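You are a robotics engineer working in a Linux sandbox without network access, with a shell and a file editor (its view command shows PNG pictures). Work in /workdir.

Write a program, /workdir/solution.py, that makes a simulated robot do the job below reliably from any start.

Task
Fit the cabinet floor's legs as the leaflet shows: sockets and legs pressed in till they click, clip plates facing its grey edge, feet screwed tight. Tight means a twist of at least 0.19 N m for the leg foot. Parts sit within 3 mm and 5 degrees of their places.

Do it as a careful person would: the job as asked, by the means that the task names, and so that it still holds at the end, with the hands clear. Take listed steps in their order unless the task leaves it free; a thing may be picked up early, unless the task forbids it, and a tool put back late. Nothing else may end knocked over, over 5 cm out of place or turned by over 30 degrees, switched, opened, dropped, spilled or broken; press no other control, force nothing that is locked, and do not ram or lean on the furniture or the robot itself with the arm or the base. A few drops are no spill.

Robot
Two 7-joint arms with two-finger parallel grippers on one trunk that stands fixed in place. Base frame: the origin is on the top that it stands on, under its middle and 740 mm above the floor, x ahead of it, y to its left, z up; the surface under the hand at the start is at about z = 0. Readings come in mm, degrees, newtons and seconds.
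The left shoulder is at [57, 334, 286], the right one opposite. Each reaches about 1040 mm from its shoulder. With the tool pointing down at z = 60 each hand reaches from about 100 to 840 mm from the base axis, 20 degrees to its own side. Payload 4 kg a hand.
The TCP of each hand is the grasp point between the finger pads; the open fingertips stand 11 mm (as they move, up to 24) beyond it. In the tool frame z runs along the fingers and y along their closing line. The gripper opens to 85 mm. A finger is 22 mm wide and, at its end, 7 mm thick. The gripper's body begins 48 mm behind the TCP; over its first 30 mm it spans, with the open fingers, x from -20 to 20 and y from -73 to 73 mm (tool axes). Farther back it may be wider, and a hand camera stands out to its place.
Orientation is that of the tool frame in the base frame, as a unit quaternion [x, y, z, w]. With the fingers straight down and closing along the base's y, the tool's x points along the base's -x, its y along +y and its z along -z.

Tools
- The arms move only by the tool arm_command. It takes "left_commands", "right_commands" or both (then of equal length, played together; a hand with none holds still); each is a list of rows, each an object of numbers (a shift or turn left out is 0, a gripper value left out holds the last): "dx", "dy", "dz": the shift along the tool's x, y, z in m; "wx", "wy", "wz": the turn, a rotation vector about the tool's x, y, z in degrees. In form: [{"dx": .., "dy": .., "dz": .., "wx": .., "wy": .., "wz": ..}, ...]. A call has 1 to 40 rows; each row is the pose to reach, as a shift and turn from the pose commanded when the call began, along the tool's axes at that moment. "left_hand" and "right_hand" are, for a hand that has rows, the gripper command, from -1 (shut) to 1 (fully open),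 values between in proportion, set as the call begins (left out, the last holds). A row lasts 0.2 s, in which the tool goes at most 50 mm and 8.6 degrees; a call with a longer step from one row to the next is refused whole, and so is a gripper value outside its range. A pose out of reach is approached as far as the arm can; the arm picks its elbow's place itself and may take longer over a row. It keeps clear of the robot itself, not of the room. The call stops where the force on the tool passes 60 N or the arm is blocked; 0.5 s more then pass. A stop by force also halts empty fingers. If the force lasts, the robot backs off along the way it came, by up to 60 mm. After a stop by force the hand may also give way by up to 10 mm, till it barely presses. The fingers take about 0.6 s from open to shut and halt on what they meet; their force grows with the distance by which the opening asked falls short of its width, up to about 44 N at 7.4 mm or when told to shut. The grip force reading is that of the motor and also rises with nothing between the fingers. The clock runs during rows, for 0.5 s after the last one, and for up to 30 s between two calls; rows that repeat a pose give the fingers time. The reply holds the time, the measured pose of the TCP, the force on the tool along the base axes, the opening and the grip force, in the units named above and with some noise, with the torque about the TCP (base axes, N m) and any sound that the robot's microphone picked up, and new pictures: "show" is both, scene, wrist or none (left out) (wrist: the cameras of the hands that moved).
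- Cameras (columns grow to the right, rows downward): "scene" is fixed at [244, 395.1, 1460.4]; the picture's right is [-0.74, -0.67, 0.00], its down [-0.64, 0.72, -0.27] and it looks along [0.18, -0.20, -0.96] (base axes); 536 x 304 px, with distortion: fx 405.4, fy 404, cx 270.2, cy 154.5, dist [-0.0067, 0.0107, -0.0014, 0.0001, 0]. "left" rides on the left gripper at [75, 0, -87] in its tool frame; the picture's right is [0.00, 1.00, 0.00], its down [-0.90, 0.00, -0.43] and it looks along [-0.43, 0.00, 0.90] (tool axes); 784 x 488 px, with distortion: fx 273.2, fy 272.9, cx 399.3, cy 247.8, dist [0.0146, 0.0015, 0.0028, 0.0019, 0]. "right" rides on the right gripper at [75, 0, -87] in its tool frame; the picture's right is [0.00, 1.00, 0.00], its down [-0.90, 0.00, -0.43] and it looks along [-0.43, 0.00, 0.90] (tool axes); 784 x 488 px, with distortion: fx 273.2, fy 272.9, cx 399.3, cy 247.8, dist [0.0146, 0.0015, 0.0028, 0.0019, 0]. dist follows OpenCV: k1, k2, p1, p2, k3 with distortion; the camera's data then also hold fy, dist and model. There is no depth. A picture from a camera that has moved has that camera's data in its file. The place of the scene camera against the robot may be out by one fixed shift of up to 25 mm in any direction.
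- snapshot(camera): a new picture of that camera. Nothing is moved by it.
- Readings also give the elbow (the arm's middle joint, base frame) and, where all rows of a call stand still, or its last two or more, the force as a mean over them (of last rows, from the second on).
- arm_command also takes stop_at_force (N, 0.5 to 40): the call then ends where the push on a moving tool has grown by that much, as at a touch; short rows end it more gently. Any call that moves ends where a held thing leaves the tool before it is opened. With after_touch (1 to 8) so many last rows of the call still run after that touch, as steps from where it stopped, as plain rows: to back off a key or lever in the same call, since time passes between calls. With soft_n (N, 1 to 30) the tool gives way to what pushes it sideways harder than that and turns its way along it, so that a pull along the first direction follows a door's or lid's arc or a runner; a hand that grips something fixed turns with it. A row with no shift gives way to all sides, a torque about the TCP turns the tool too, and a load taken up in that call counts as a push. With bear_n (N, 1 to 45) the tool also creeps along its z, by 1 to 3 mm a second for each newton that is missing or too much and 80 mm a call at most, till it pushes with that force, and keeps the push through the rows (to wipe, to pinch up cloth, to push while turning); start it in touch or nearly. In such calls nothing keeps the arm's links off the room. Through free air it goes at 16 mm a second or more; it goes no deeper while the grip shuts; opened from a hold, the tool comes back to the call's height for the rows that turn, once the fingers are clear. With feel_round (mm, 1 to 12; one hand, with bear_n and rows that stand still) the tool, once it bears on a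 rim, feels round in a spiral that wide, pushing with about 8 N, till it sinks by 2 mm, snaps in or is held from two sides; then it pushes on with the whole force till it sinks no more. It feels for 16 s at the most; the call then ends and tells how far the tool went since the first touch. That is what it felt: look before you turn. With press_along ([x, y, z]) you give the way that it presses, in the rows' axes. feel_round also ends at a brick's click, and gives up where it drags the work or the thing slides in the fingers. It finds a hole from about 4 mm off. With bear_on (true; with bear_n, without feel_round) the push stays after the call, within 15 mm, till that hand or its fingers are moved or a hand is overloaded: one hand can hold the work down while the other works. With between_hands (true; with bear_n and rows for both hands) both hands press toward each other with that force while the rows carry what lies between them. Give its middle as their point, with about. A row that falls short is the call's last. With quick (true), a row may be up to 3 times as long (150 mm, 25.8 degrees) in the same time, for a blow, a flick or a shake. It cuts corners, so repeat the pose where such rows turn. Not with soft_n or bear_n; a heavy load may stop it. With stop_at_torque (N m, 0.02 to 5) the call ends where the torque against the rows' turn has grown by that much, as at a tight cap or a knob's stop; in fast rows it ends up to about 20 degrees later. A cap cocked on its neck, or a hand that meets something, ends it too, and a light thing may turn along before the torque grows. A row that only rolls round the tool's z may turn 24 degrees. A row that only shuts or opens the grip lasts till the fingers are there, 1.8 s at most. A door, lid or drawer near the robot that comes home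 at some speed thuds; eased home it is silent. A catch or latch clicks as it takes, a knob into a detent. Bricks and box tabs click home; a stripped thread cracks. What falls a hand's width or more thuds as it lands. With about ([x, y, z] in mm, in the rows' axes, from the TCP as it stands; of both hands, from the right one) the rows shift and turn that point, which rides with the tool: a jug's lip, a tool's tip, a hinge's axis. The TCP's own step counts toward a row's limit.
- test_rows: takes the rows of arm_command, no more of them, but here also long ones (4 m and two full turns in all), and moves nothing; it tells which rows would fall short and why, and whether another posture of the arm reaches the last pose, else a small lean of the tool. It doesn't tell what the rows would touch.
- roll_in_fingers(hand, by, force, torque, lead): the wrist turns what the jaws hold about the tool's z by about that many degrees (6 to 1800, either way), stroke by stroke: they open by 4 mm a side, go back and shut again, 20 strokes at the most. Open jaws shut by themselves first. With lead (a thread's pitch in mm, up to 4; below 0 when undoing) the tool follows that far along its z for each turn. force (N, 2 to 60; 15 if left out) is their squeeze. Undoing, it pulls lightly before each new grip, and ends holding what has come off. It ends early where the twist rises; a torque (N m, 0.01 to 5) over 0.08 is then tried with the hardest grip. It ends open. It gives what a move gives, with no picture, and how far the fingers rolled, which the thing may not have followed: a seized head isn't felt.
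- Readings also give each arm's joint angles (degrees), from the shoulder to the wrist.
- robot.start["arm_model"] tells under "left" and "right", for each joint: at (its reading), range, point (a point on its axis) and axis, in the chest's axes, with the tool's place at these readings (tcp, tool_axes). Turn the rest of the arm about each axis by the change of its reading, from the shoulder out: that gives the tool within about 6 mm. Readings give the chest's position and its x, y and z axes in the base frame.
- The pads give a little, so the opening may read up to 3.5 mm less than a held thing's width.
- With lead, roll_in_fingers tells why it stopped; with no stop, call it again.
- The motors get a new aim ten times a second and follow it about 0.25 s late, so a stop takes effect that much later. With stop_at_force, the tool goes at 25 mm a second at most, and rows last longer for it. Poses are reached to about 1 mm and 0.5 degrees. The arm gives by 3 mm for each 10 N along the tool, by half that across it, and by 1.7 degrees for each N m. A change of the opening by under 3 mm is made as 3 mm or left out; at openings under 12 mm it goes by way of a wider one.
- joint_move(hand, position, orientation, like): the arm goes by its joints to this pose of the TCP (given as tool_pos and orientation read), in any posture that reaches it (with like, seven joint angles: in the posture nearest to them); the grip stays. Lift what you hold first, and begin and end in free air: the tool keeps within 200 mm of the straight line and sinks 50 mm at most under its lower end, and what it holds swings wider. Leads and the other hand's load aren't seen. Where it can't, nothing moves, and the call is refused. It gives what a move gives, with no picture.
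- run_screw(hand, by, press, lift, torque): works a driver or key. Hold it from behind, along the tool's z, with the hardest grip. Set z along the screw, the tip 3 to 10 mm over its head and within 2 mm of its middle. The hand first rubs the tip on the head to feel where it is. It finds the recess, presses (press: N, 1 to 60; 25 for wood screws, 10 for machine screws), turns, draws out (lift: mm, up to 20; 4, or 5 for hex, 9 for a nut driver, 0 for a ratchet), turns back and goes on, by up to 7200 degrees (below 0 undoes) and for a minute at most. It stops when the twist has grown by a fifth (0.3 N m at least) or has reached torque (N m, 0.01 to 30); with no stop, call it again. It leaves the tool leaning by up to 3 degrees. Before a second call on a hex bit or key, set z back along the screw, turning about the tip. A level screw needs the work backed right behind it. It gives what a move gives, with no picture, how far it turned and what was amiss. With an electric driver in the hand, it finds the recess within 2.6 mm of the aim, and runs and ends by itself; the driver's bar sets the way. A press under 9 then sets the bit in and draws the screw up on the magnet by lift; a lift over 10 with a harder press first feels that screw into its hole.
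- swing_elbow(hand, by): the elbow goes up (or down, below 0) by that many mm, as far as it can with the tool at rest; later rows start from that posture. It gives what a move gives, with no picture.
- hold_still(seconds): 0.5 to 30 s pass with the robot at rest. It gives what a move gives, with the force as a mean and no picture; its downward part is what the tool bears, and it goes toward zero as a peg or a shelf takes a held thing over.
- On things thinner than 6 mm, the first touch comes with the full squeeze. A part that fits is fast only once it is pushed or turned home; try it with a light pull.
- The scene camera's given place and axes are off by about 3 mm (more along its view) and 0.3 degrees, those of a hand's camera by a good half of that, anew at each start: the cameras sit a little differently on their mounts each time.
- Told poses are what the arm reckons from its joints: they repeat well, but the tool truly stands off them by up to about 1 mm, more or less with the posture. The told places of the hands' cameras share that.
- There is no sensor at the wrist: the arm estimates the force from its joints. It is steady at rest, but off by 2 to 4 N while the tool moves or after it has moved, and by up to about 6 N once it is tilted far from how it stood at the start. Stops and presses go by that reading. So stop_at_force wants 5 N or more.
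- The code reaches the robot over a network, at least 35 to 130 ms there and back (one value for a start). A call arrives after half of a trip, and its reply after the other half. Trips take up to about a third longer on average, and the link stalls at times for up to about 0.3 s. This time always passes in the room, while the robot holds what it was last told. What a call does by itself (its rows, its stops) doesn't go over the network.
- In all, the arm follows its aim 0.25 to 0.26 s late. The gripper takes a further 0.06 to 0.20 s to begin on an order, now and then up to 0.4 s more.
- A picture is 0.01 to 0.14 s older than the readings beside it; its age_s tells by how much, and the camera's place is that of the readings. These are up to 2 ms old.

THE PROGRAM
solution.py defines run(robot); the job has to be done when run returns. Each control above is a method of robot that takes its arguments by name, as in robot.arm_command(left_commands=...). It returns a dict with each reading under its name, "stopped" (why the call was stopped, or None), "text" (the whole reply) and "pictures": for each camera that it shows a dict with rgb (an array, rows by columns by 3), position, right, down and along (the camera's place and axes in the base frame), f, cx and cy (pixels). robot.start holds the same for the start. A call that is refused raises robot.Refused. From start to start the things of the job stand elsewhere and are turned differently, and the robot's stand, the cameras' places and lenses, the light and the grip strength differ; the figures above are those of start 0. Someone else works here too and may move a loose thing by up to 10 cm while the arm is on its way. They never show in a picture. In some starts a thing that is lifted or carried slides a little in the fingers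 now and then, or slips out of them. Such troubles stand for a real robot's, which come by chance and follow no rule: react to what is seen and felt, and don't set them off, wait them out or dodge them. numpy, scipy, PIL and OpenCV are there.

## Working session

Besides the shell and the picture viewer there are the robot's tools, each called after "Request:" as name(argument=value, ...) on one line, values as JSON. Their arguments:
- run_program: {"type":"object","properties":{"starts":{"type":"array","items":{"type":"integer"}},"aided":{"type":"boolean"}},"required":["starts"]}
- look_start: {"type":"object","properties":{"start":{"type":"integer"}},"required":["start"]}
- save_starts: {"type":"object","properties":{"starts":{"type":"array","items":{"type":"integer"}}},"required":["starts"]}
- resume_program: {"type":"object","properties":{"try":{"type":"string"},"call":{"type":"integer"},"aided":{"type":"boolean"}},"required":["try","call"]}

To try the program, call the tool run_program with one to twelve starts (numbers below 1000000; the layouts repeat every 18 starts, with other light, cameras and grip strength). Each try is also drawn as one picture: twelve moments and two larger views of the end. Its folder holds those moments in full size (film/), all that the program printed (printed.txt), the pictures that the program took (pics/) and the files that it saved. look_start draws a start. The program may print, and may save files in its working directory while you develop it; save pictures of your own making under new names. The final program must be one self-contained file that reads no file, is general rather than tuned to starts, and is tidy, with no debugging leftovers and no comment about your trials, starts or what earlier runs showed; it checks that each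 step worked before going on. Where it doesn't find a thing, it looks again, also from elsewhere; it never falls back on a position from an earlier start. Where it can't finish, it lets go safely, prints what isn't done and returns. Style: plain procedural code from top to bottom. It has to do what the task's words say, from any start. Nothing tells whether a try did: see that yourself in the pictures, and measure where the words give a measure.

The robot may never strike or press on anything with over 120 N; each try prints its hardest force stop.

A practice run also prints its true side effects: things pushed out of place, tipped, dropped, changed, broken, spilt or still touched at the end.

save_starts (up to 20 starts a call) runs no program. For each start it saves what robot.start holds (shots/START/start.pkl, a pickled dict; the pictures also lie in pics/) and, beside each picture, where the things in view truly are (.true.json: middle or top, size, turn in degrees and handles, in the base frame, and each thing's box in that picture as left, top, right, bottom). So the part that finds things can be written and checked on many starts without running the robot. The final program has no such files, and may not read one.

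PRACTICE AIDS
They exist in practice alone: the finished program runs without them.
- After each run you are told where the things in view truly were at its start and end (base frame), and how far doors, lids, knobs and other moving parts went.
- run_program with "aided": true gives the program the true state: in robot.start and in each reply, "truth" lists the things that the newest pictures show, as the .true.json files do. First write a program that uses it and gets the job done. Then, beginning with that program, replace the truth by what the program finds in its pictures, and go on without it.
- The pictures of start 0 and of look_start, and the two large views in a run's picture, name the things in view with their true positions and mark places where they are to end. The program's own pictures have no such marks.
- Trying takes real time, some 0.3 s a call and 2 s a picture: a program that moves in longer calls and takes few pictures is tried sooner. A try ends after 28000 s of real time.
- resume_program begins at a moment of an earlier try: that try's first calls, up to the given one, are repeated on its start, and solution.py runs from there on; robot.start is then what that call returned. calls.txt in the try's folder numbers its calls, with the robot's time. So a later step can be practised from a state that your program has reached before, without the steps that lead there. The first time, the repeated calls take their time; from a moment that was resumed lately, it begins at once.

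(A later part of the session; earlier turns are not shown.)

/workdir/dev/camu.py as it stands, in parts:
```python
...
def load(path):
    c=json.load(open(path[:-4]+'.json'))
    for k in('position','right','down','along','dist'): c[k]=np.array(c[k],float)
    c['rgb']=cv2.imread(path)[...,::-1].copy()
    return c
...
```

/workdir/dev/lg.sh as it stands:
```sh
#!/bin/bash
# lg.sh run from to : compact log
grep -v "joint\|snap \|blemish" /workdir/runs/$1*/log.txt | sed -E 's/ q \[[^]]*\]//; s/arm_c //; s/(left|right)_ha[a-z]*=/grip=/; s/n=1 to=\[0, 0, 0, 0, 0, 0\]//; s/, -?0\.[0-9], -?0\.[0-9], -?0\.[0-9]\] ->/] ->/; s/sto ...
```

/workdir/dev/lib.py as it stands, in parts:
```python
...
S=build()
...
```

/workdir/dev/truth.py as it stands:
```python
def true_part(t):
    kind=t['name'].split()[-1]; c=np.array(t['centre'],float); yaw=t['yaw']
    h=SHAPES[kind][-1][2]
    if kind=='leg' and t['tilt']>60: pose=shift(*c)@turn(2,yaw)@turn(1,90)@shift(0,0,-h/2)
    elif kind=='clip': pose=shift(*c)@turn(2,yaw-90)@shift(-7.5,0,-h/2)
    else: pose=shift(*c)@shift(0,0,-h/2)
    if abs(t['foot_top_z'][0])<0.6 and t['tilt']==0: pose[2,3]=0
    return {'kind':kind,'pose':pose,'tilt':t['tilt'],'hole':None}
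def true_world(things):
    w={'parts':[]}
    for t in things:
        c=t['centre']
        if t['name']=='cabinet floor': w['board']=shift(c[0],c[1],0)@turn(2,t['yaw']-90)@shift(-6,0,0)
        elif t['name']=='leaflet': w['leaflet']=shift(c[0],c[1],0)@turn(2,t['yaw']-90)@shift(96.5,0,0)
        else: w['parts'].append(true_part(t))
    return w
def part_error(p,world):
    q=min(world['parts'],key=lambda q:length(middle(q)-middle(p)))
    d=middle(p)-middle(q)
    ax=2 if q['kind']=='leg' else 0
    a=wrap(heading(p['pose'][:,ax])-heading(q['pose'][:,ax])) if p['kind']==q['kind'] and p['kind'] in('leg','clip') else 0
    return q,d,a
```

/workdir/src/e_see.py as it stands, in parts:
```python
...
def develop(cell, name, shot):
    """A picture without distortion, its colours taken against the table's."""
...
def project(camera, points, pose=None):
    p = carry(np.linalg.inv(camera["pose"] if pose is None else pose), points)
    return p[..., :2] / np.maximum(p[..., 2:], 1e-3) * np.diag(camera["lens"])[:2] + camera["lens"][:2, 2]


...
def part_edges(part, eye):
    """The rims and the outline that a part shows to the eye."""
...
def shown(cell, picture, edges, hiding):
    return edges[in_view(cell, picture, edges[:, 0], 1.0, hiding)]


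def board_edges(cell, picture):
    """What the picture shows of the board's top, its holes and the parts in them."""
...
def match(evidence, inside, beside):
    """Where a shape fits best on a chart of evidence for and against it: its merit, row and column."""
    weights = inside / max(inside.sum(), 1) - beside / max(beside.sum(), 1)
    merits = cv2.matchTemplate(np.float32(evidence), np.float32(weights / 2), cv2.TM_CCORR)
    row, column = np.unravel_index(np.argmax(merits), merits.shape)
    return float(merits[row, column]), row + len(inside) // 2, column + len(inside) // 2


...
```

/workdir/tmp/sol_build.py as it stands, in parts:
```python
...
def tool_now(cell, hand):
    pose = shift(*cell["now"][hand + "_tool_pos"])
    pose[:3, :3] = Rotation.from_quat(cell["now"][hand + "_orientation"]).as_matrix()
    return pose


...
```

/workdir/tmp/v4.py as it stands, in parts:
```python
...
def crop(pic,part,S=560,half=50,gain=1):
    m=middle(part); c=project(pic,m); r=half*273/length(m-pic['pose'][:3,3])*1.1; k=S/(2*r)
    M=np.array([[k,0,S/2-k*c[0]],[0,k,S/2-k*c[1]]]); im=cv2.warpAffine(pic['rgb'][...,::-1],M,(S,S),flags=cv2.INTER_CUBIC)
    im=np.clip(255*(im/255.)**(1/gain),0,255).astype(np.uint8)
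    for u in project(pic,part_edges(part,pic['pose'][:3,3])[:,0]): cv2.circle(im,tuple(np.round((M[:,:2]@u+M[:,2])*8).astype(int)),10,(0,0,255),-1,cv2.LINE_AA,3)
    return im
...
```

```bash
cd /workdir; dev/lg.sh 020 331 620 330 | grep -v "seen \(foot\|leg\).*err\[-\?[0-3]\.., -\?[0-3]\..,"
```

```text
309 t645 l grip=-1.0  -> [266.6, 139.4, 50.3] F [0.1, -0.3, -1.4] gap 31.7  
310 t646 l n=3 to=[37.5, 0.0, -65.0] -> [266.8, 139.3, 126.8] F [0.5, -1.1, -1.1] gap 31.7  
## -> pick_up OK
## put_down left leg [0]
   # refit check_hold leg[203.4, 285.7, 140.3] m1.56 err[0.4, 0.7, 1.3],108 moved [0.2, 0.4, 0.7] turned [-4.6, -1.2, -0.0] share 0.63
   # board [266.8, 150.1] 179.56 err[1.8, 0.2],0.6 share 0.51 False
   # board [266.6, 149.7] 179.57 err[1.6, -0.2],0.6 share 0.66 True
## -> put_down FAILED
## put_down left leg [0]
   # refit check_hold leg[266.9, 150.3, 114.8] tilt86>30 m1.56 err[0.9, 0.3, -2.2],-109 moved [-0.1, 0.2, -1.4] turned [1.7, -3.1, -0.0] share 0.76
   # board [266.5, 150.1] 179.53 err[1.5, 0.2],0.5 share 0.68 True
319 t672 l n=3 to=[-29.4, 0.3, 60.2, -0.0, 3.5, 0.0] -> [272.0, 153.7, 64.9] F [-0.3, -1.2, -0.7] gap 31.7  
320 t675 l stop_at_=8 n=11 to=[-10.5, -0.0, 19.3] -> [271.8, 153.5, 51.1] F [-0.9, -2.5, 0.0] gap 31.7  ['TOUCH']
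   # let go at None lower face 34.1
321 t676 l grip=0.13  -> [271.6, 153.4, 51.1] F [-0.4, -2.3, -0.5] gap 48.0  
322 t678 l n=4 to=[44.0, -0.2, -78.5] -> [270.7, 152.9, 141.4] F [-0.5, -2.2, 0.1] gap 48.0  
## -> put_down OK
## pick_up left leg[266.5, 150.1, 36.0] tilt90>30 err[0.5, 0.1, -81.0],-109 lean 45 width 32
324 t680 l grip=0.13  -> [303.7, 171.1, 127.1] F [-1.2, -2.8, -0.9] gap 48.0  
   # board [266.6, 150.1] 179.47 err[1.6, 0.2],0.5 share 0.71 True
326 t682 l n=1 to=[-5.1, -1.3, 14.5] -> [298.2, 166.9, 112.5] F [-0.1, -2.6, -0.1] gap 48.0  
327 t686 l stop_at_=10 n=15 to=[-26.8, 0.0, 64.7] -> [275.1, 153.4, 47.5] F [-0.5, -3.0, -1.3] gap 48.0  
   # refit pick_up leg[266.6, 148.2, 34.1] tilt90>30 m1.58 err[0.6, 0.2, -1.9],-90 moved [-0.0, 0.0, -1.9] turned [-0.0, 0.0, -0.1] share 0.87
329 t687 l grip=-1.0  -> [275.0, 153.2, 47.7] F [-1.0, -2.4, -0.2] gap 31.7  
330 t688 l n=3 to=[53.0, 0.0, -53.0] -> [275.2, 153.5, 123.3] F [-0.6, -1.9, -2.0] gap 31.7  
## -> pick_up OK
## put_down left leg [0]
   # refit check_hold leg[202.1, 286.2, 139.2] m1.58 err[-1.9, 1.2, 0.2],148 moved [-0.4, 0.5, -0.3] turned [-1.2, -2.0, 0.0] share 0.78
   # board [268.3, 149.9] 179.53 err[3.3, -0.0],0.5 share 0.66 True
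334 t698 l n=3 to=[33.1, -0.3, 29.5, -0.0, -2.3, -0.0] -> [217.1, 278.2, 104.8] F [-1.3, -0.5, -1.2] gap 31.7  
335 t702 l stop_at_=8 n=17 to=[24.4, 0.0, 22.4] -> [215.5, 278.6, 78.2] F [-3.6, 0.8, 1.8] gap 31.7  ['TOUCH']
   # let go at 0 lower face 26.7
336 t703 l grip=0.13  -> [217.1, 277.9, 77.9] F [-2.1, -0.7, -1.1] gap 48.0  
337 t704 l n=3 to=[-67.1, 0.1, -60.0] -> [215.9, 278.0, 169.1] F [-0.5, -0.5, -0.9] gap 48.0  
## -> put_down OK
## press_home leg hole 0
   # board [267.7, 149.7] 179.41 err[2.7, -0.2],0.4 share 0.72 True
343 t718 r grip=-1.0  -> [204.4, 285.2, 179.3] F [0.8, -0.6, 1.1] gap 0.0  
344 t719 r n=2 to=[-0.2, 0.2, 18.5] -> [204.5, 284.8, 160.6] F [-1.4, -0.9, 0.8] gap 0.0  
345 t720 r n=2 to=[-0.6, -0.3, 0.4] -> [203.3, 285.5, 160.5] F [-0.9, -1.5, 1.0] gap 0.0  
346 t720 r n=2 to=[0.8, -0.3, 0.3] -> [204.7, 285.2, 159.9] F [-1.4, -0.8, 1.2] gap 0.0  
347 t724 r stop_at_=8 n=12 to=[0.0, 0.0, 34.2] -> [205.0, 286.2, 133.7] F [0.0, -0.1, 1.1] gap 0.0  ['TOUCH']
348 t725 r n=4 to=[0.0, 0.0, 6.0] -> [204.8, 286.0, 133.6] F [0.2, 0.6, 8.3] gap 0.0  
349 t726 r n=3 to=[0.0, 0.0, 6.0] -> [205.4, 287.6, 133.2] F [-0.2, -1.6, 16.8] gap 0.0  
350 t727 r n=3 to=[0.0, 0.0, 6.0] -> [205.3, 286.4, 132.3] F [-0.9, -5.1, 24.9] gap 0.0  ['heard: snap']
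351 t729 r n=3 to=[-0.4, 1.0, -68.0] -> [203.8, 284.5, 183.6] F [-0.8, -0.7, 1.3] gap 0.0  
## -> press_home OK
## pick_up left clip[356.6, 461.6, 9.0] yaw-109.1 m1.25 err[2.3, -0.5, 0.0],-1 lean 0 width 42
356 t743 l grip=0.36  -> [356.7, 461.5, 111.3] F [0.9, -1.2, -0.6] gap 58.1  
   # board [268.2, 151.2] 179.44 err[3.2, 1.3],0.4 share 0.59 True
   #   seen clip[285.3, 534.7, 9.0] yaw126.3 m1.40 err[0.9, -0.2, 0.0],0
   #   seen clip[354.8, 462.0, 9.0] yaw-108.0 m1.53 err[0.5, -0.1, 0.0],-0
358 t744 l n=1 to=[-0.3, -1.7, 14.9, 0.0, -0.0, -1.1] -> [354.6, 461.8, 95.9] F [0.4, -1.1, -0.8] gap 58.1  
359 t748 l stop_at_=10 n=14 to=[0.0, 0.0, 70.0] -> [354.3, 461.8, 26.2] F [0.4, -1.6, -0.7] gap 58.1  
   # refit pick_up clip[354.5, 461.4, 8.5] yaw-108.1 m1.53 err[0.2, -0.7, -0.5],-0 moved [-0.3, -0.6, -0.5] turned [0.0, 0.0, -0.1] share 0.92
361 t749 l grip=-1.0  -> [354.6, 461.9, 26.2] F [0.1, -1.6, -1.1] gap 42.0  
362 t750 l n=3 to=[0.0, 0.0, -75.0] -> [354.7, 461.8, 101.9] F [0.5, -1.6, -0.6] gap 42.0  
## -> pick_up OK
## put_down left clip [0, 1]
   # refit check_hold clip[202.9, 16.6, 169.0] yaw179.5 m1.53 err[0.4, -0.2, -0.0],0 moved [1.0, 0.1, 0.4] turned [-0.0, -0.1, -0.0] share 0.84
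   # board [266.5, 149.9] 179.52 err[1.5, -0.0],0.5 share 0.69 True
366 t758 l n=3 to=[-1.7, 1.4, 44.0] -> [200.8, 15.5, 141.9] F [-0.6, -1.3, 0.2] gap 42.0  
367 t763 l stop_at_=8 n=21 to=[-0.1, 0.0, 41.2] -> [200.4, 15.7, 105.3] F [0.3, -1.9, -1.0] gap 42.0  ['TOUCH']
368 t766 l stop_at_=26 n=14 to=[-0.0, -0.1, 41.6] -> [200.2, 15.4, 73.2] F [-2.9, 2.1, 21.6] gap 42.0  
   # let go at 1 lower face 46.5
369 t768 l grip=0.36  -> [200.2, 15.5, 73.1] F [1.7, -1.4, -0.8] gap 57.6  
370 t769 l n=3 to=[0.0, 0.2, -90.0] -> [200.5, 15.3, 154.3] F [1.2, -1.1, -0.7] gap 57.6  
## -> put_down OK
## press_home clip hole 1
   # board [266.5, 150.1] 179.58 err[1.5, 0.2],0.6 share 0.58 True
373 t772 l grip=-0.15  -> [200.2, 15.4, 172.2] F [1.0, -1.5, -0.1] gap 35.5  
374 t773 l n=3 to=[0.0, -0.1, 34.3] -> [200.4, 15.5, 138.0] F [1.2, -1.8, 0.5] gap 35.5  
375 t777 l stop_at_=8 n=20 to=[0.0, 0.0, 57.8] -> [200.4, 15.8, 88.1] F [0.9, 0.0, 1.0] gap 35.5  ['TOUCH']
376 t778 l n=3 to=[0.0, -0.0, 6.0] -> [200.5, 15.5, 87.8] F [-0.1, 2.2, 14.3] gap 36.5  
377 t780 l n=3 to=[0.0, -0.0, 6.0] -> [200.4, 15.3, 87.8] F [-2.2, 5.5, 29.3] gap 35.3  
378 t781 l n=3 to=[0.0, -0.0, 5.8] -> [200.4, 15.0, 87.7] F [-3.6, 7.0, 41.3] gap 36.0  
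379 t782 l n=4 to=[0.1, 0.2, -102.9] -> [200.3, 15.1, 135.5] F [0.2, -1.5, -1.2] gap 36.0  ['the held thing left the tool; the commanded pose is now the measured one']
## -> press_home OK
## pick_up left clip[285.3, 534.7, 9.0] yaw126.3 m1.40 err[0.9, -0.2, 0.0],0 lean 30 width 42
382 t790 l grip=0.36  -> [309.5, 522.1, 111.0] F [-1.1, -0.9, -1.9] gap 58.1  
   # board [267.1, 149.9] 179.24 err[2.1, -0.0],0.2 share 0.82 True
   #   seen clip[285.5, 535.0, 9.0] yaw126.3 m1.30 err[1.1, 0.0, 0.0],0
384 t791 l n=1 to=[3.9, -0.3, 14.4] -> [305.6, 523.4, 96.4] F [-1.1, -1.3, -1.5] gap 58.1  
385 t795 l stop_at_=10 n=14 to=[18.1, 0.0, 67.6] -> [289.9, 532.1, 28.4] F [0.2, -1.8, -1.1] gap 58.1  
   # refit pick_up clip[283.7, 535.8, 8.6] yaw126.1 m1.30 err[-0.7, 0.9, -0.4],0 moved [-1.8, 0.8, -0.4] turned [0.0, 0.0, -0.1] share 0.83
387 t796 l grip=-1.0  -> [290.2, 532.5, 28.8] F [0.3, -2.1, -1.2] gap 41.5  
388 t798 l n=3 to=[-37.5, 0.0, -65.0] -> [289.9, 532.4, 104.5] F [-0.1, -1.2, -1.3] gap 41.5  
## -> pick_up OK
## put_down left clip [0]
   # refit check_hold clip[203.8, 285.5, 168.5] yaw178.6 m1.30 err[-0.7, -1.3, -0.5],-0 moved [-0.2, -0.3, -0.0] turned [-0.4, 0.2, -0.6] share 0.80
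   # board [267.4, 150.6] 179.57 err[2.4, 0.7],0.6 share 0.64 True
391 t802 l n=3 to=[21.6, -0.5, 38.3] -> [210.3, 288.9, 144.6] F [0.1, -0.7, -2.0] gap 41.5  
392 t806 l stop_at_=8 n=21 to=[20.6, 0.0, 35.8] -> [209.3, 289.0, 107.7] F [-1.4, -2.7, -3.6] gap 41.5  ['TOUCH']
393 t810 l stop_at_=26 n=14 to=[20.7, 0.0, 35.9] -> [209.3, 288.9, 75.7] F [-1.2, -2.4, 0.9] gap 41.5  ['TOUCH']
   # let go at 0 lower face 46.5
394 t811 l grip=0.36  -> [210.0, 289.0, 75.5] F [-0.4, -2.6, 0.0] gap 58.3  
395 t812 l n=3 to=[-45.0, -0.1, -77.9] -> [209.4, 289.2, 165.6] F [-0.6, -1.0, -0.2] gap 58.3  
## -> put_down OK
## press_home clip hole 0
   # board [267.4, 149.8] 179.19 err[1.4, -1.1],0.2 share 0.62 True
401 t825 r grip=-0.15  -> [203.3, 285.9, 172.7] F [0.5, -0.8, 0.6] gap 36.0  
402 t826 r n=3 to=[1.0, -0.3, 34.4] -> [204.2, 285.2, 138.5] F [-0.8, -0.2, 0.5] gap 36.0  
403 t831 r stop_at_=8 n=20 to=[0.0, 0.0, 58.3] -> [204.5, 285.1, 87.3] F [0.1, -1.9, 3.2] gap 36.0  ['TOUCH']
404 t832 r n=4 to=[0.0, -0.0, 6.0] -> [204.6, 285.4, 87.2] F [-0.2, -5.0, 11.2] gap 36.5  
405 t834 r n=4 to=[0.0, -0.0, 6.0] -> [204.8, 285.6, 86.9] F [-0.1, -8.2, 19.9] gap 36.7  
406 t835 r n=4 to=[0.0, -0.0, 6.0] -> [204.9, 286.0, 87.4] F [-1.4, -11.6, 27.7] gap 34.3  
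407 t837 r n=4 to=[0.0, -0.0, 6.0] -> [205.0, 286.2, 87.3] F [-2.6, -13.6, 35.9] gap 34.8  
408 t839 r n=4 to=[-0.7, -0.2, -109.9] -> [203.9, 286.1, 172.4] F [0.0, -0.1, 0.0] gap 36.0  
## -> press_home OK
## pick_up right foot[421.9, -268.5, 20.5] m1.16 err[-1.1, 0.5, 0.0],0 lean 0 width 53
411 t846 r grip=0.62  -> [421.8, -268.5, 129.3] F [0.3, 0.9, -0.4] gap 68.9  
   # board [265.1, 151.8] 178.18 share 0.69 True
413 t847 r n=1 to=[1.8, 0.0, 15.0] -> [422.4, -269.8, 114.8] F [-0.5, -0.7, 2.4] gap 68.9  
414 t850 r stop_at_=10 n=14 to=[0.0, 0.0, 70.0] -> [421.9, -270.2, 44.2] F [-1.4, -0.1, 2.5] gap 68.9  
   # refit pick_up foot[422.3, -269.3, 19.3] m1.54 err[-0.7, -0.3, -1.2],0 moved [0.4, 0.9, -1.2] turned [0.0, 0.0, 0.0] share 0.72
416 t852 r grip=-1.0  -> [422.0, -270.2, 44.7] F [-1.8, 0.2, 2.6] gap 53.5  
417 t853 r n=3 to=[0.0, 0.0, -75.0] -> [421.9, -269.7, 119.6] F [0.2, -0.4, 0.2] gap 53.5  
## -> pick_up OK
## put_down right foot [0, 1, 2, 3]
   # refit check_hold foot[326.1, 15.3, 180.0] m1.54 err[0.1, -0.7, -1.0],0 moved [0.5, -0.6, -0.1] turned [3.0, 2.8, 0.0] share 0.68
   # board [266.9, 149.3] 179.39 err[0.9, -1.6],0.4 share 0.72 True
420 t857 r n=3 to=[1.4, -2.5, 44.0, 0.0, 4.1, -1.2] -> [329.0, 15.0, 161.0] F [0.1, -0.7, 0.8] gap 53.5  
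421 t861 r stop_at_=8 n=15 to=[-2.1, 0.0, 29.0] -> [329.1, 15.6, 137.8] F [-0.6, -0.2, 3.1] gap 53.5  ['TOUCH']
   # let go at 3 lower face 91.8
422 t862 r grip=0.62  -> [329.1, 15.6, 137.7] F [-0.5, -0.1, 2.4] gap 68.9  
423 t863 r n=4 to=[6.3, 0.1, -89.8] -> [329.1, 15.1, 228.6] F [-1.4, 0.2, -0.3] gap 68.9  
## -> put_down OK
## screw_home foot hole 3
   # board [267.4, 149.1] 179.27 err[1.4, -1.8],0.3 share 0.69 True
426 t866 r grip=0.64  -> [330.2, 14.3, 195.6] F [-0.7, -0.8, 1.5] gap 68.9  
427 t867 r n=3 to=[0.4, 0.1, 30.9] -> [331.1, 13.7, 164.1] F [-1.3, -0.5, 3.4] gap 68.9  
428 t868 r n=2 to=[0.2, 0.6, -0.5] -> [330.7, 13.5, 165.0] F [-0.7, -0.9, 2.5] gap 68.9  
429 t869 r stop_at_=10 n=6 to=[-0.2, -0.6, 28.5] -> [330.6, 13.8, 136.3] F [-1.1, -0.3, 2.3] gap 68.9  
430 t870 r grip=0.06  -> [330.7, 13.8, 136.6] F [-0.9, -0.1, 1.6] gap 53.5  
431 t932 roll_ r by=1300 force=20 torque=0.35 lead=3.0 -> [330.1, 13.7, 131.9] F [-0.1, -0.3, 1.5] gap 66.0  ['fingers rolled: 820.0', 'strokes: 6']
432 t971 roll_ r by=1300 force=20 torque=0.35 lead=3.0 -> [329.9, 13.9, 130.5] F [0.4, 0.9, 1.2] gap 66.7  ['fingers rolled: 245.0', 'strokes: 4', 'stopped: the twist at the wrist rose to the torque asked for']
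433 t972 r grip=0.64  -> [329.9, 13.9, 130.5] F [0.3, 0.9, 1.1] gap 69.6  
434 t973 r n=2 to=[0.7, 0.6, -60.0] -> [330.4, 14.1, 191.1] F [0.1, -1.0, -0.5] gap 69.6  
   # board [267.2, 149.2] 179.22 err[1.2, -0.7],0.2 share 0.70 True
   # refit screw_home foot[329.5, 13.9, 100.2] err[-0.5, -1.1, -3.8],0 moved [-0.8, 0.5, -3.3] turned [0.0, 0.0, 0.0] share 0.76
## -> screw_home OK
## pick_up right foot[345.1, -152.9, 20.5] m1.32 err[0.1, -0.9, 0.0],0 lean 0 width 53
438 t978 r grip=0.62  -> [345.1, -152.8, 129.3] F [-0.1, -0.3, 2.0] gap 69.6  
   # board [266.8, 150.3] 179.30 err[0.8, 0.4],0.3 share 0.60 True
440 t979 r n=1 to=[-0.5, -0.2, 15.0] -> [344.7, -152.3, 114.2] F [0.4, 0.2, 2.6] gap 69.6  
441 t982 r stop_at_=10 n=14 to=[0.0, -0.0, 70.0] -> [344.9, -152.3, 44.2] F [0.4, -0.4, 2.1] gap 69.6  
   # refit pick_up foot[345.1, -152.3, 19.5] m1.44 err[0.1, -0.3, -1.0],0 moved [0.4, 0.3, -1.0] turned [0.0, 0.0, 0.0] share 0.72
443 t984 r grip=-1.0  -> [345.0, -152.2, 44.5] F [0.5, -0.1, 2.1] gap 53.5  
444 t985 r n=3 to=[0.0, -0.0, -75.0] -> [345.0, -152.2, 120.2] F [-0.9, -0.7, -0.5] gap 53.5  
## -> pick_up OK
## put_down right foot [0, 1, 2]
   # refit check_hold foot[200.4, 16.9, 179.5] m1.44 err[0.4, -0.1, -1.5],0 moved [-0.1, -0.0, -0.1] turned [-2.8, 2.9, 0.0] share 0.58
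   # board [267.3, 149.8] 179.35 err[1.3, -0.1],0.4 share 0.75 True
447 t988 r n=3 to=[-1.7, 0.9, 44.0, 0.0, 4.0, -0.1] -> [199.3, 14.4, 160.5] F [-1.5, -1.9, 2.0] gap 53.5  
448 t992 r stop_at_=8 n=15 to=[-2.1, 0.0, 28.9] -> [200.1, 14.9, 136.6] F [-1.9, -0.2, 3.3] gap 53.5  ['TOUCH']
   # let go at 1 lower face 91.1
449 t993 r grip=0.62  -> [200.1, 14.9, 136.5] F [-0.5, 0.1, 2.3] gap 68.9  
450 t994 r n=4 to=[6.3, -0.2, -89.8] -> [199.9, 14.7, 226.7] F [-0.8, 0.2, 0.0] gap 68.9  
## -> put_down OK
## screw_home foot hole 1
   # board [267.5, 149.9] 179.40 err[1.5, 0.0],0.4 share 0.75 True
453 t996 r grip=0.64  -> [201.0, 15.6, 195.4] F [0.5, 0.3, 2.2] gap 68.9  
454 t998 r n=3 to=[0.2, 0.2, 30.9] -> [200.9, 16.1, 164.3] F [-1.6, -0.6, 1.3] gap 68.9  
455 t999 r stop_at_=10 n=6 to=[0.0, -0.0, 28.0] -> [201.1, 16.5, 136.1] F [-0.4, -2.0, 2.1] gap 68.9  
456 t1000 r grip=0.06  -> [201.1, 16.4, 136.3] F [0.0, -2.4, 2.7] gap 53.5  
457 t1064 roll_ r by=1300 force=20 torque=0.35 lead=3.0 -> [200.7, 15.4, 131.0] F [-1.1, 0.7, 0.5] gap 65.5  ['fingers rolled: 900.0', 'strokes: 6']
458 t1099 roll_ r by=1300 force=20 torque=0.35 lead=3.0 -> [200.5, 15.7, 130.5] F [-0.9, -0.6, 0.2] gap 66.5  ['fingers rolled: 180.0', 'strokes: 4', 'stopped: the twist at the wrist rose to the torque asked for']
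459 t1101 r grip=0.64  -> [200.7, 15.8, 130.6] F [-0.9, -0.6, 0.2] gap 70.3  
460 t1102 r n=2 to=[0.1, 0.4, -60.0] -> [200.4, 15.2, 190.8] F [0.6, 0.2, 0.6] gap 70.3  
   # board [267.7, 149.8] 179.27 err[1.7, -0.1],0.3 share 0.66 True
   # refit screw_home foot[200.1, 15.1, 101.6] err[0.1, -0.9, -2.4],0 moved [-0.9, -0.5, -1.9] turned [0.0, 0.0, 0.0] share 0.81
## -> screw_home OK
## pick_up left foot[109.3, -160.4, 20.5] m1.47 err[0.3, -0.4, 0.0],0 lean 0 width 53
466 t1117 l grip=0.62  -> [109.5, -160.6, 129.6] F [0.1, -0.4, 0.1] gap 69.6  
   # board [266.5, 149.6] 178.93 err[0.5, -0.3],-0.1 share 0.66 True
468 t1118 l n=1 to=[-0.5, 0.4, 15.0] -> [109.1, -160.4, 114.7] F [0.9, -1.4, -0.4] gap 69.6  
469 t1122 l stop_at_=10 n=14 to=[0.0, 0.0, 70.0] -> [108.7, -160.4, 44.1] F [0.0, -1.1, -0.3] gap 69.6  
   # refit pick_up foot[108.8, -159.2, 18.3] m1.13 err[-0.2, 0.8, -2.2],0 moved [0.0, 0.9, -2.2] turned [0.0, 0.0, 0.0] share 0.75
471 t1123 l grip=-1.0  -> [108.9, -160.3, 44.4] F [1.6, -0.9, 0.4] gap 53.5  
472 t1124 l n=3 to=[0.0, 0.0, -75.0] -> [108.7, -159.5, 120.0] F [1.0, -1.7, 0.0] gap 53.5  
## -> pick_up OK
## put_down left foot [0, 2]
## -> put_down FAILED
   # board [266.2, 149.0] 179.40 err[0.2, -0.9],0.4 share 0.69 True
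## pick_up left foot[160.2, -322.3, 20.5] m1.24 err[0.2, -1.3, 0.0],0 lean 30 width 53
479 t1151 l grip=0.62  -> [186.1, -315.7, 129.4] F [-0.4, -1.9, -0.8] gap 69.1  
   # board [266.2, 149.0] 179.40 share 0.00 False
481 t1152 l n=1 to=[3.6, -0.8, 14.7] -> [181.2, -316.1, 114.9] F [-0.8, -0.5, -0.7] gap 69.1  
482 t1156 l stop_at_=10 n=14 to=[18.1, -0.0, 67.6] -> [163.7, -320.5, 46.9] F [-0.8, -2.2, -0.9] gap 69.1  
   # refit pick_up foot[158.9, -322.1, 20.1] m1.03 err[-1.1, -1.1, -0.4],0 moved [-0.9, -0.5, -0.4] turned [0.0, 0.0, 0.0] share 0.58
484 t1157 l grip=-1.0  -> [164.0, -320.4, 47.2] F [-0.5, -2.2, -0.9] gap 53.5  
485 t1158 l n=3 to=[-37.5, 0.0, -65.0] -> [163.7, -320.3, 122.4] F [0.3, -2.5, -1.3] gap 53.5  
## -> pick_up OK
## put_down left foot [0, 2]
   # refit check_hold foot[333.0, 283.3, 180.3] m1.03 err[-0.0, 0.3, 0.3],0 moved [0.2, -0.3, 0.2] turned [-0.8, 0.0, -0.0] share 0.67
   # board [267.7, 149.4] 179.41 err[1.7, -0.5],0.4 share 0.68 True
489 t1167 l n=3 to=[21.6, -1.4, 38.2] -> [333.3, 278.4, 163.3] F [-0.8, 0.4, -1.3] gap 53.5  
490 t1168 l n=2 to=[0.2, -0.7, 0.1] -> [334.6, 278.9, 162.5] F [-0.8, -0.2, -0.8] gap 53.5  
491 t1169 l n=2 to=[0.2, 0.6, -0.8] -> [334.0, 277.2, 163.8] F [0.1, -0.4, -0.5] gap 53.5  
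492 t1173 l stop_at_=8 n=16 to=[15.1, -0.0, 26.2] -> [334.5, 278.9, 139.3] F [-0.5, 2.1, 1.1] gap 53.5  ['TOUCH']
   # let go at 2 lower face 91.7
493 t1174 l grip=0.62  -> [333.7, 277.5, 139.4] F [-0.4, -0.1, -0.1] gap 68.9  
494 t1175 l n=4 to=[-44.8, -0.1, -78.1] -> [333.8, 277.2, 230.5] F [-0.5, -0.1, -1.4] gap 68.9  
## -> put_down OK
## screw_home foot hole 2
   # board [268.1, 149.6] 179.30 err[2.1, -0.3],0.3 share 0.72 True
497 t1178 l grip=0.64  -> [334.3, 283.2, 195.8] F [0.6, -1.2, -0.6] gap 68.9  
498 t1179 l n=3 to=[0.1, -0.5, 30.9] -> [334.3, 283.9, 164.4] F [0.6, -0.7, 0.2] gap 68.9  
499 t1181 l stop_at_=10 n=6 to=[-0.0, 0.0, 28.0] -> [334.7, 283.8, 136.4] F [0.6, -1.8, 0.1] gap 68.9  
500 t1182 l grip=0.06  -> [334.4, 283.8, 136.3] F [0.3, -1.1, 0.1] gap 53.3  
501 t1247 roll_ l by=1300 force=20 torque=0.35 lead=3.0 -> [334.5, 283.9, 128.5] F [0.7, -1.2, -1.3] gap 65.5  ['fingers rolled: 920.0', 'strokes: 6']
502 t1273 roll_ l by=1300 force=20 torque=0.35 lead=3.0 -> [334.1, 283.9, 127.3] F [1.1, -1.0, -0.6] gap 66.0  ['fingers rolled: 143.0', 'strokes: 3', 'stopped: the twist at the wrist rose to the torque asked for']
503 t1274 l grip=0.64  -> [334.1, 283.8, 127.3] F [1.1, -1.1, -0.5] gap 70.1  
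504 t1275 l n=3 to=[-0.4, 0.0, -60.0] -> [333.8, 283.6, 187.6] F [0.3, -0.3, -0.9] gap 70.1  
   # board [267.7, 149.6] 178.75 err[1.7, -0.2],-0.3 share 0.65 True
   # refit screw_home foot[336.3, 283.2, 101.0] err[0.3, 0.2, -3.0],0 moved [0.6, -0.0, -2.5] turned [0.0, 0.0, -0.0] share 0.80
## -> screw_home OK
## pick_up left foot[217.0, -89.2, 23.8] tilt78>-128 m1.47 err[0.0, -0.2, -0.2],0 lean 60 width 53
511 t1293 l grip=0.62  -> [195.7, -116.5, 119.7] F [0.9, -1.5, 0.0] gap 70.1  
   # board [267.3, 149.9] 178.57 err[1.3, 0.0],-0.4 share 0.68 True
513 t1294 l n=1 to=[-2.1, -0.2, 14.8] -> [197.4, -113.8, 105.2] F [0.3, -1.0, 0.4] gap 70.1  
514 t1298 l stop_at_=10 n=14 to=[-11.0, 0.0, 69.1] -> [204.1, -105.7, 35.6] F [1.3, -0.8, 0.6] gap 70.1  
   # refit pick_up foot[216.8, -88.6, 22.6] tilt78>-127 m1.43 err[-0.2, 0.4, -1.4],0 moved [0.2, -0.0, -1.2] turned [0.0, 0.0, 0.2] share 0.50
516 t1300 l grip=-1.0  -> [203.9, -105.6, 36.1] F [0.8, -1.1, 0.9] gap 53.5  
517 t1301 l n=3 to=[23.2, 0.0, -71.3] -> [204.1, -105.2, 111.7] F [0.0, -0.9, -0.6] gap 53.5  
## -> pick_up OK
## put_down left foot [0]
   # refit check_hold foot[206.7, 283.0, 176.6] m1.43 err[0.7, -3.0, -4.4],0 moved [1.2, -4.2, -3.6] turned [1.6, 0.4, -0.0] share 0.64
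   # board [269.2, 150.2] 178.93 err[3.2, 0.3],-0.1 share 0.63 True
522 t1312 l n=3 to=[32.5, -0.7, 24.2, -0.3, 1.7, -0.2] -> [207.5, 282.7, 163.3] F [-1.5, 1.4, -1.1] gap 53.5  
523 t1316 l stop_at_=8 n=15 to=[25.2, -0.0, 15.4] -> [207.6, 280.8, 136.2] F [-1.1, -1.9, -0.8] gap 53.5  ['TOUCH']
   # let go at 0 lower face 88.4
524 t1317 l grip=0.62  -> [207.1, 283.0, 136.4] F [-1.4, 0.8, -1.5] gap 68.9  
525 t1318 l n=3 to=[-76.7, 0.1, -47.0] -> [206.6, 283.2, 226.7] F [-1.2, 1.4, -2.5] gap 68.9  
## -> put_down OK
## screw_home foot hole 0
   # board [268.6, 150.3] 178.47 err[2.6, -0.5],0.5 share 0.72 True
532 t1334 r grip=0.64  -> [206.7, 285.6, 196.1] F [1.3, -1.4, 0.7] gap 70.3  
533 t1335 r n=3 to=[0.6, -0.4, 30.9] -> [208.0, 286.1, 165.1] F [0.2, 0.8, 0.8] gap 70.3  
534 t1336 r n=2 to=[-0.6, -1.0, 0.5] -> [206.6, 287.4, 163.9] F [0.3, -0.3, 0.9] gap 70.3  
535 t1337 r n=2 to=[0.5, 0.6, -0.7] -> [208.1, 286.8, 164.9] F [-0.2, -0.8, 0.0] gap 70.3  
536 t1339 r stop_at_=10 n=6 to=[0.1, 0.5, 28.2] -> [207.1, 286.6, 136.8] F [1.0, 0.1, 1.9] gap 70.3  
537 t1341 r grip=0.06  -> [207.1, 286.6, 137.1] F [0.5, 0.9, 2.1] gap 53.5  
538 t1402 roll_ r by=1300 force=20 torque=0.35 lead=3.0 -> [205.9, 286.6, 132.1] F [-0.5, -0.4, 1.2] gap 65.5  ['fingers rolled: 830.0', 'strokes: 6']
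539 t1440 roll_ r by=1300 force=20 torque=0.35 lead=3.0 -> [206.2, 287.0, 130.3] F [0.1, -0.2, 0.5] gap 66.0  ['fingers rolled: 244.0', 'strokes: 4', 'stopped: the twist at the wrist rose to the torque asked for']
540 t1442 r grip=0.64  -> [206.2, 287.0, 130.3] F [0.0, -0.1, 0.5] gap 70.1  
541 t1443 r n=2 to=[-0.0, 0.7, -60.0] -> [206.3, 287.1, 191.1] F [-0.3, -0.5, -0.4] gap 70.1  
   # board [268.3, 150.6] 178.50 err[2.3, -0.2],0.5 share 0.66 True
   # refit screw_home foot[206.4, 286.6, 101.0] err[0.4, -0.4, -3.0],0 moved [-0.4, -0.7, -2.5] turned [0.0, 0.0, 0.0] share 0.77
## -> screw_home OK
real time 993
```

```bash
cd /workdir; cat > dev/replay.py <<'E'
exec(open('/workdir/dev/lib.py').read())
import re
def run_dir(run): return glob.glob('/workdir/runs/%s*'%run)[0]
def snaps(run):
    d=run_dir(run); pics=sorted([f for f in glob.glob(d+'/pics/*.png') if not os.path.basename(f).startswith('000')],key=lambda f:int(os.path.basename(f).split('_')[0]))
    lines=open(d+'/log.txt').read().split('\n'); ctx={}; step=''
    for i,l in enumerate(lines):
        if l.startswith('## ') and not l.startswith('## ->'): step=l[3:]
        m=re.match(r'(\d+) snap',l)
        if m: ctx[int(m.group(1))]=(step,lines[i+1])
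    for f,p in zip(sorted(glob.glob(d+'/snap_*.pkl')),pics):
        n=int(f[-8:-4]); yield n,f,p,ctx.get(n,('',''))
def load_snap(f,p):
    cell=pickle.load(open(f,'rb')); j=json.load(open(p[:-4]+'.json')); name=os.path.basename(p)[:-4].split('_')[1]
    shot=dict(j.get('camera',j) if isinstance(j.get('camera',j),dict) else j); shot['rgb']=cv2.imread(p)[:,:,::-1].copy()
    return cell,name,S.develop(cell,name,shot),shot
def overlay(shot,picture,edge_sets,crop=None,scale=2,gamma=0.6):
    maps=cv2.initUndistortRectifyMap(picture['lens'],np.array(shot['dist']),None,picture['lens'],picture['size'],cv2.CV_32FC1)
    im=cv2.remap(shot['rgb'][:,:,::-1],*maps,cv2.INTER_CUBIC); im=np.uint8(255*(im/255.)**gamma)
    im=cv2.resize(im,None,fx=scale,fy=scale,interpolation=cv2.INTER_CUBIC)
    for edges,c in edge_sets:
        for x,y in (project(picture,edges[:,0])+0.5)*scale-0.5: cv2.circle(im,(int(x*16),int(y*16)),12,c,-1,cv2.LINE_AA,4)
    if crop: im=im[crop[1]*scale:crop[3]*scale,crop[0]*scale:crop[2]*scale]
    return im
def sheet(ims,cols,out):
    ims=ims+[ims[0]*0]*(-len(ims)%cols); cv2.imwrite(out,np.vstack([np.hstack(ims[i:i+cols]) for i in range(0,len(ims),cols)]))
E
cat runs/020_start1/pics/003_scene.json | head -c 700; cat > tmp/r1.py <<'E'
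exec(open('/workdir/dev/replay.py').read())
ims=[]
for n,f,p,(step,nxt) in snaps(sys.argv[1]):
    if 'check_hold' not in nxt: continue
    cell,hand,pic,shot=load_snap(f,p); part=cell['held'][hand]; tool=tool_now(cell,hand)
    seen=dict(part,pose=tool@part['in_hand'])
    e=shown(cell,pic,part_edges(seen,pic['pose'][:3,3]),[])
    im=overlay(shot,pic,[(e,(0,0,255)),(board_edges(cell,pic),(0,255,0))],(250,150,550,450),1); im=cv2.resize(im,None,fx=1.3,fy=1.3); cv2.putText(im,str(n),(4,16),0,0.6,(0,255,255),2); ims.append(im)
sheet(ims[:20],5,'tmp/m.png')
E
python3 tmp/r1.py 020
```

```text
{"position": [42.6, -39.5, 1092.1], "right": [0.2541, -0.9672, 0.0], "down": [-0.9349, -0.2457, -0.2561], "along": [0.2477, 0.0651, -0.9667], "f": 404.9, "cx": 270.2, "cy": 154.5, "fy": 403.5, "dist": [-0.0067, 0.0107, -0.0014, 0.0001, 0], "model": "radial", "age_s": 0.076}
```

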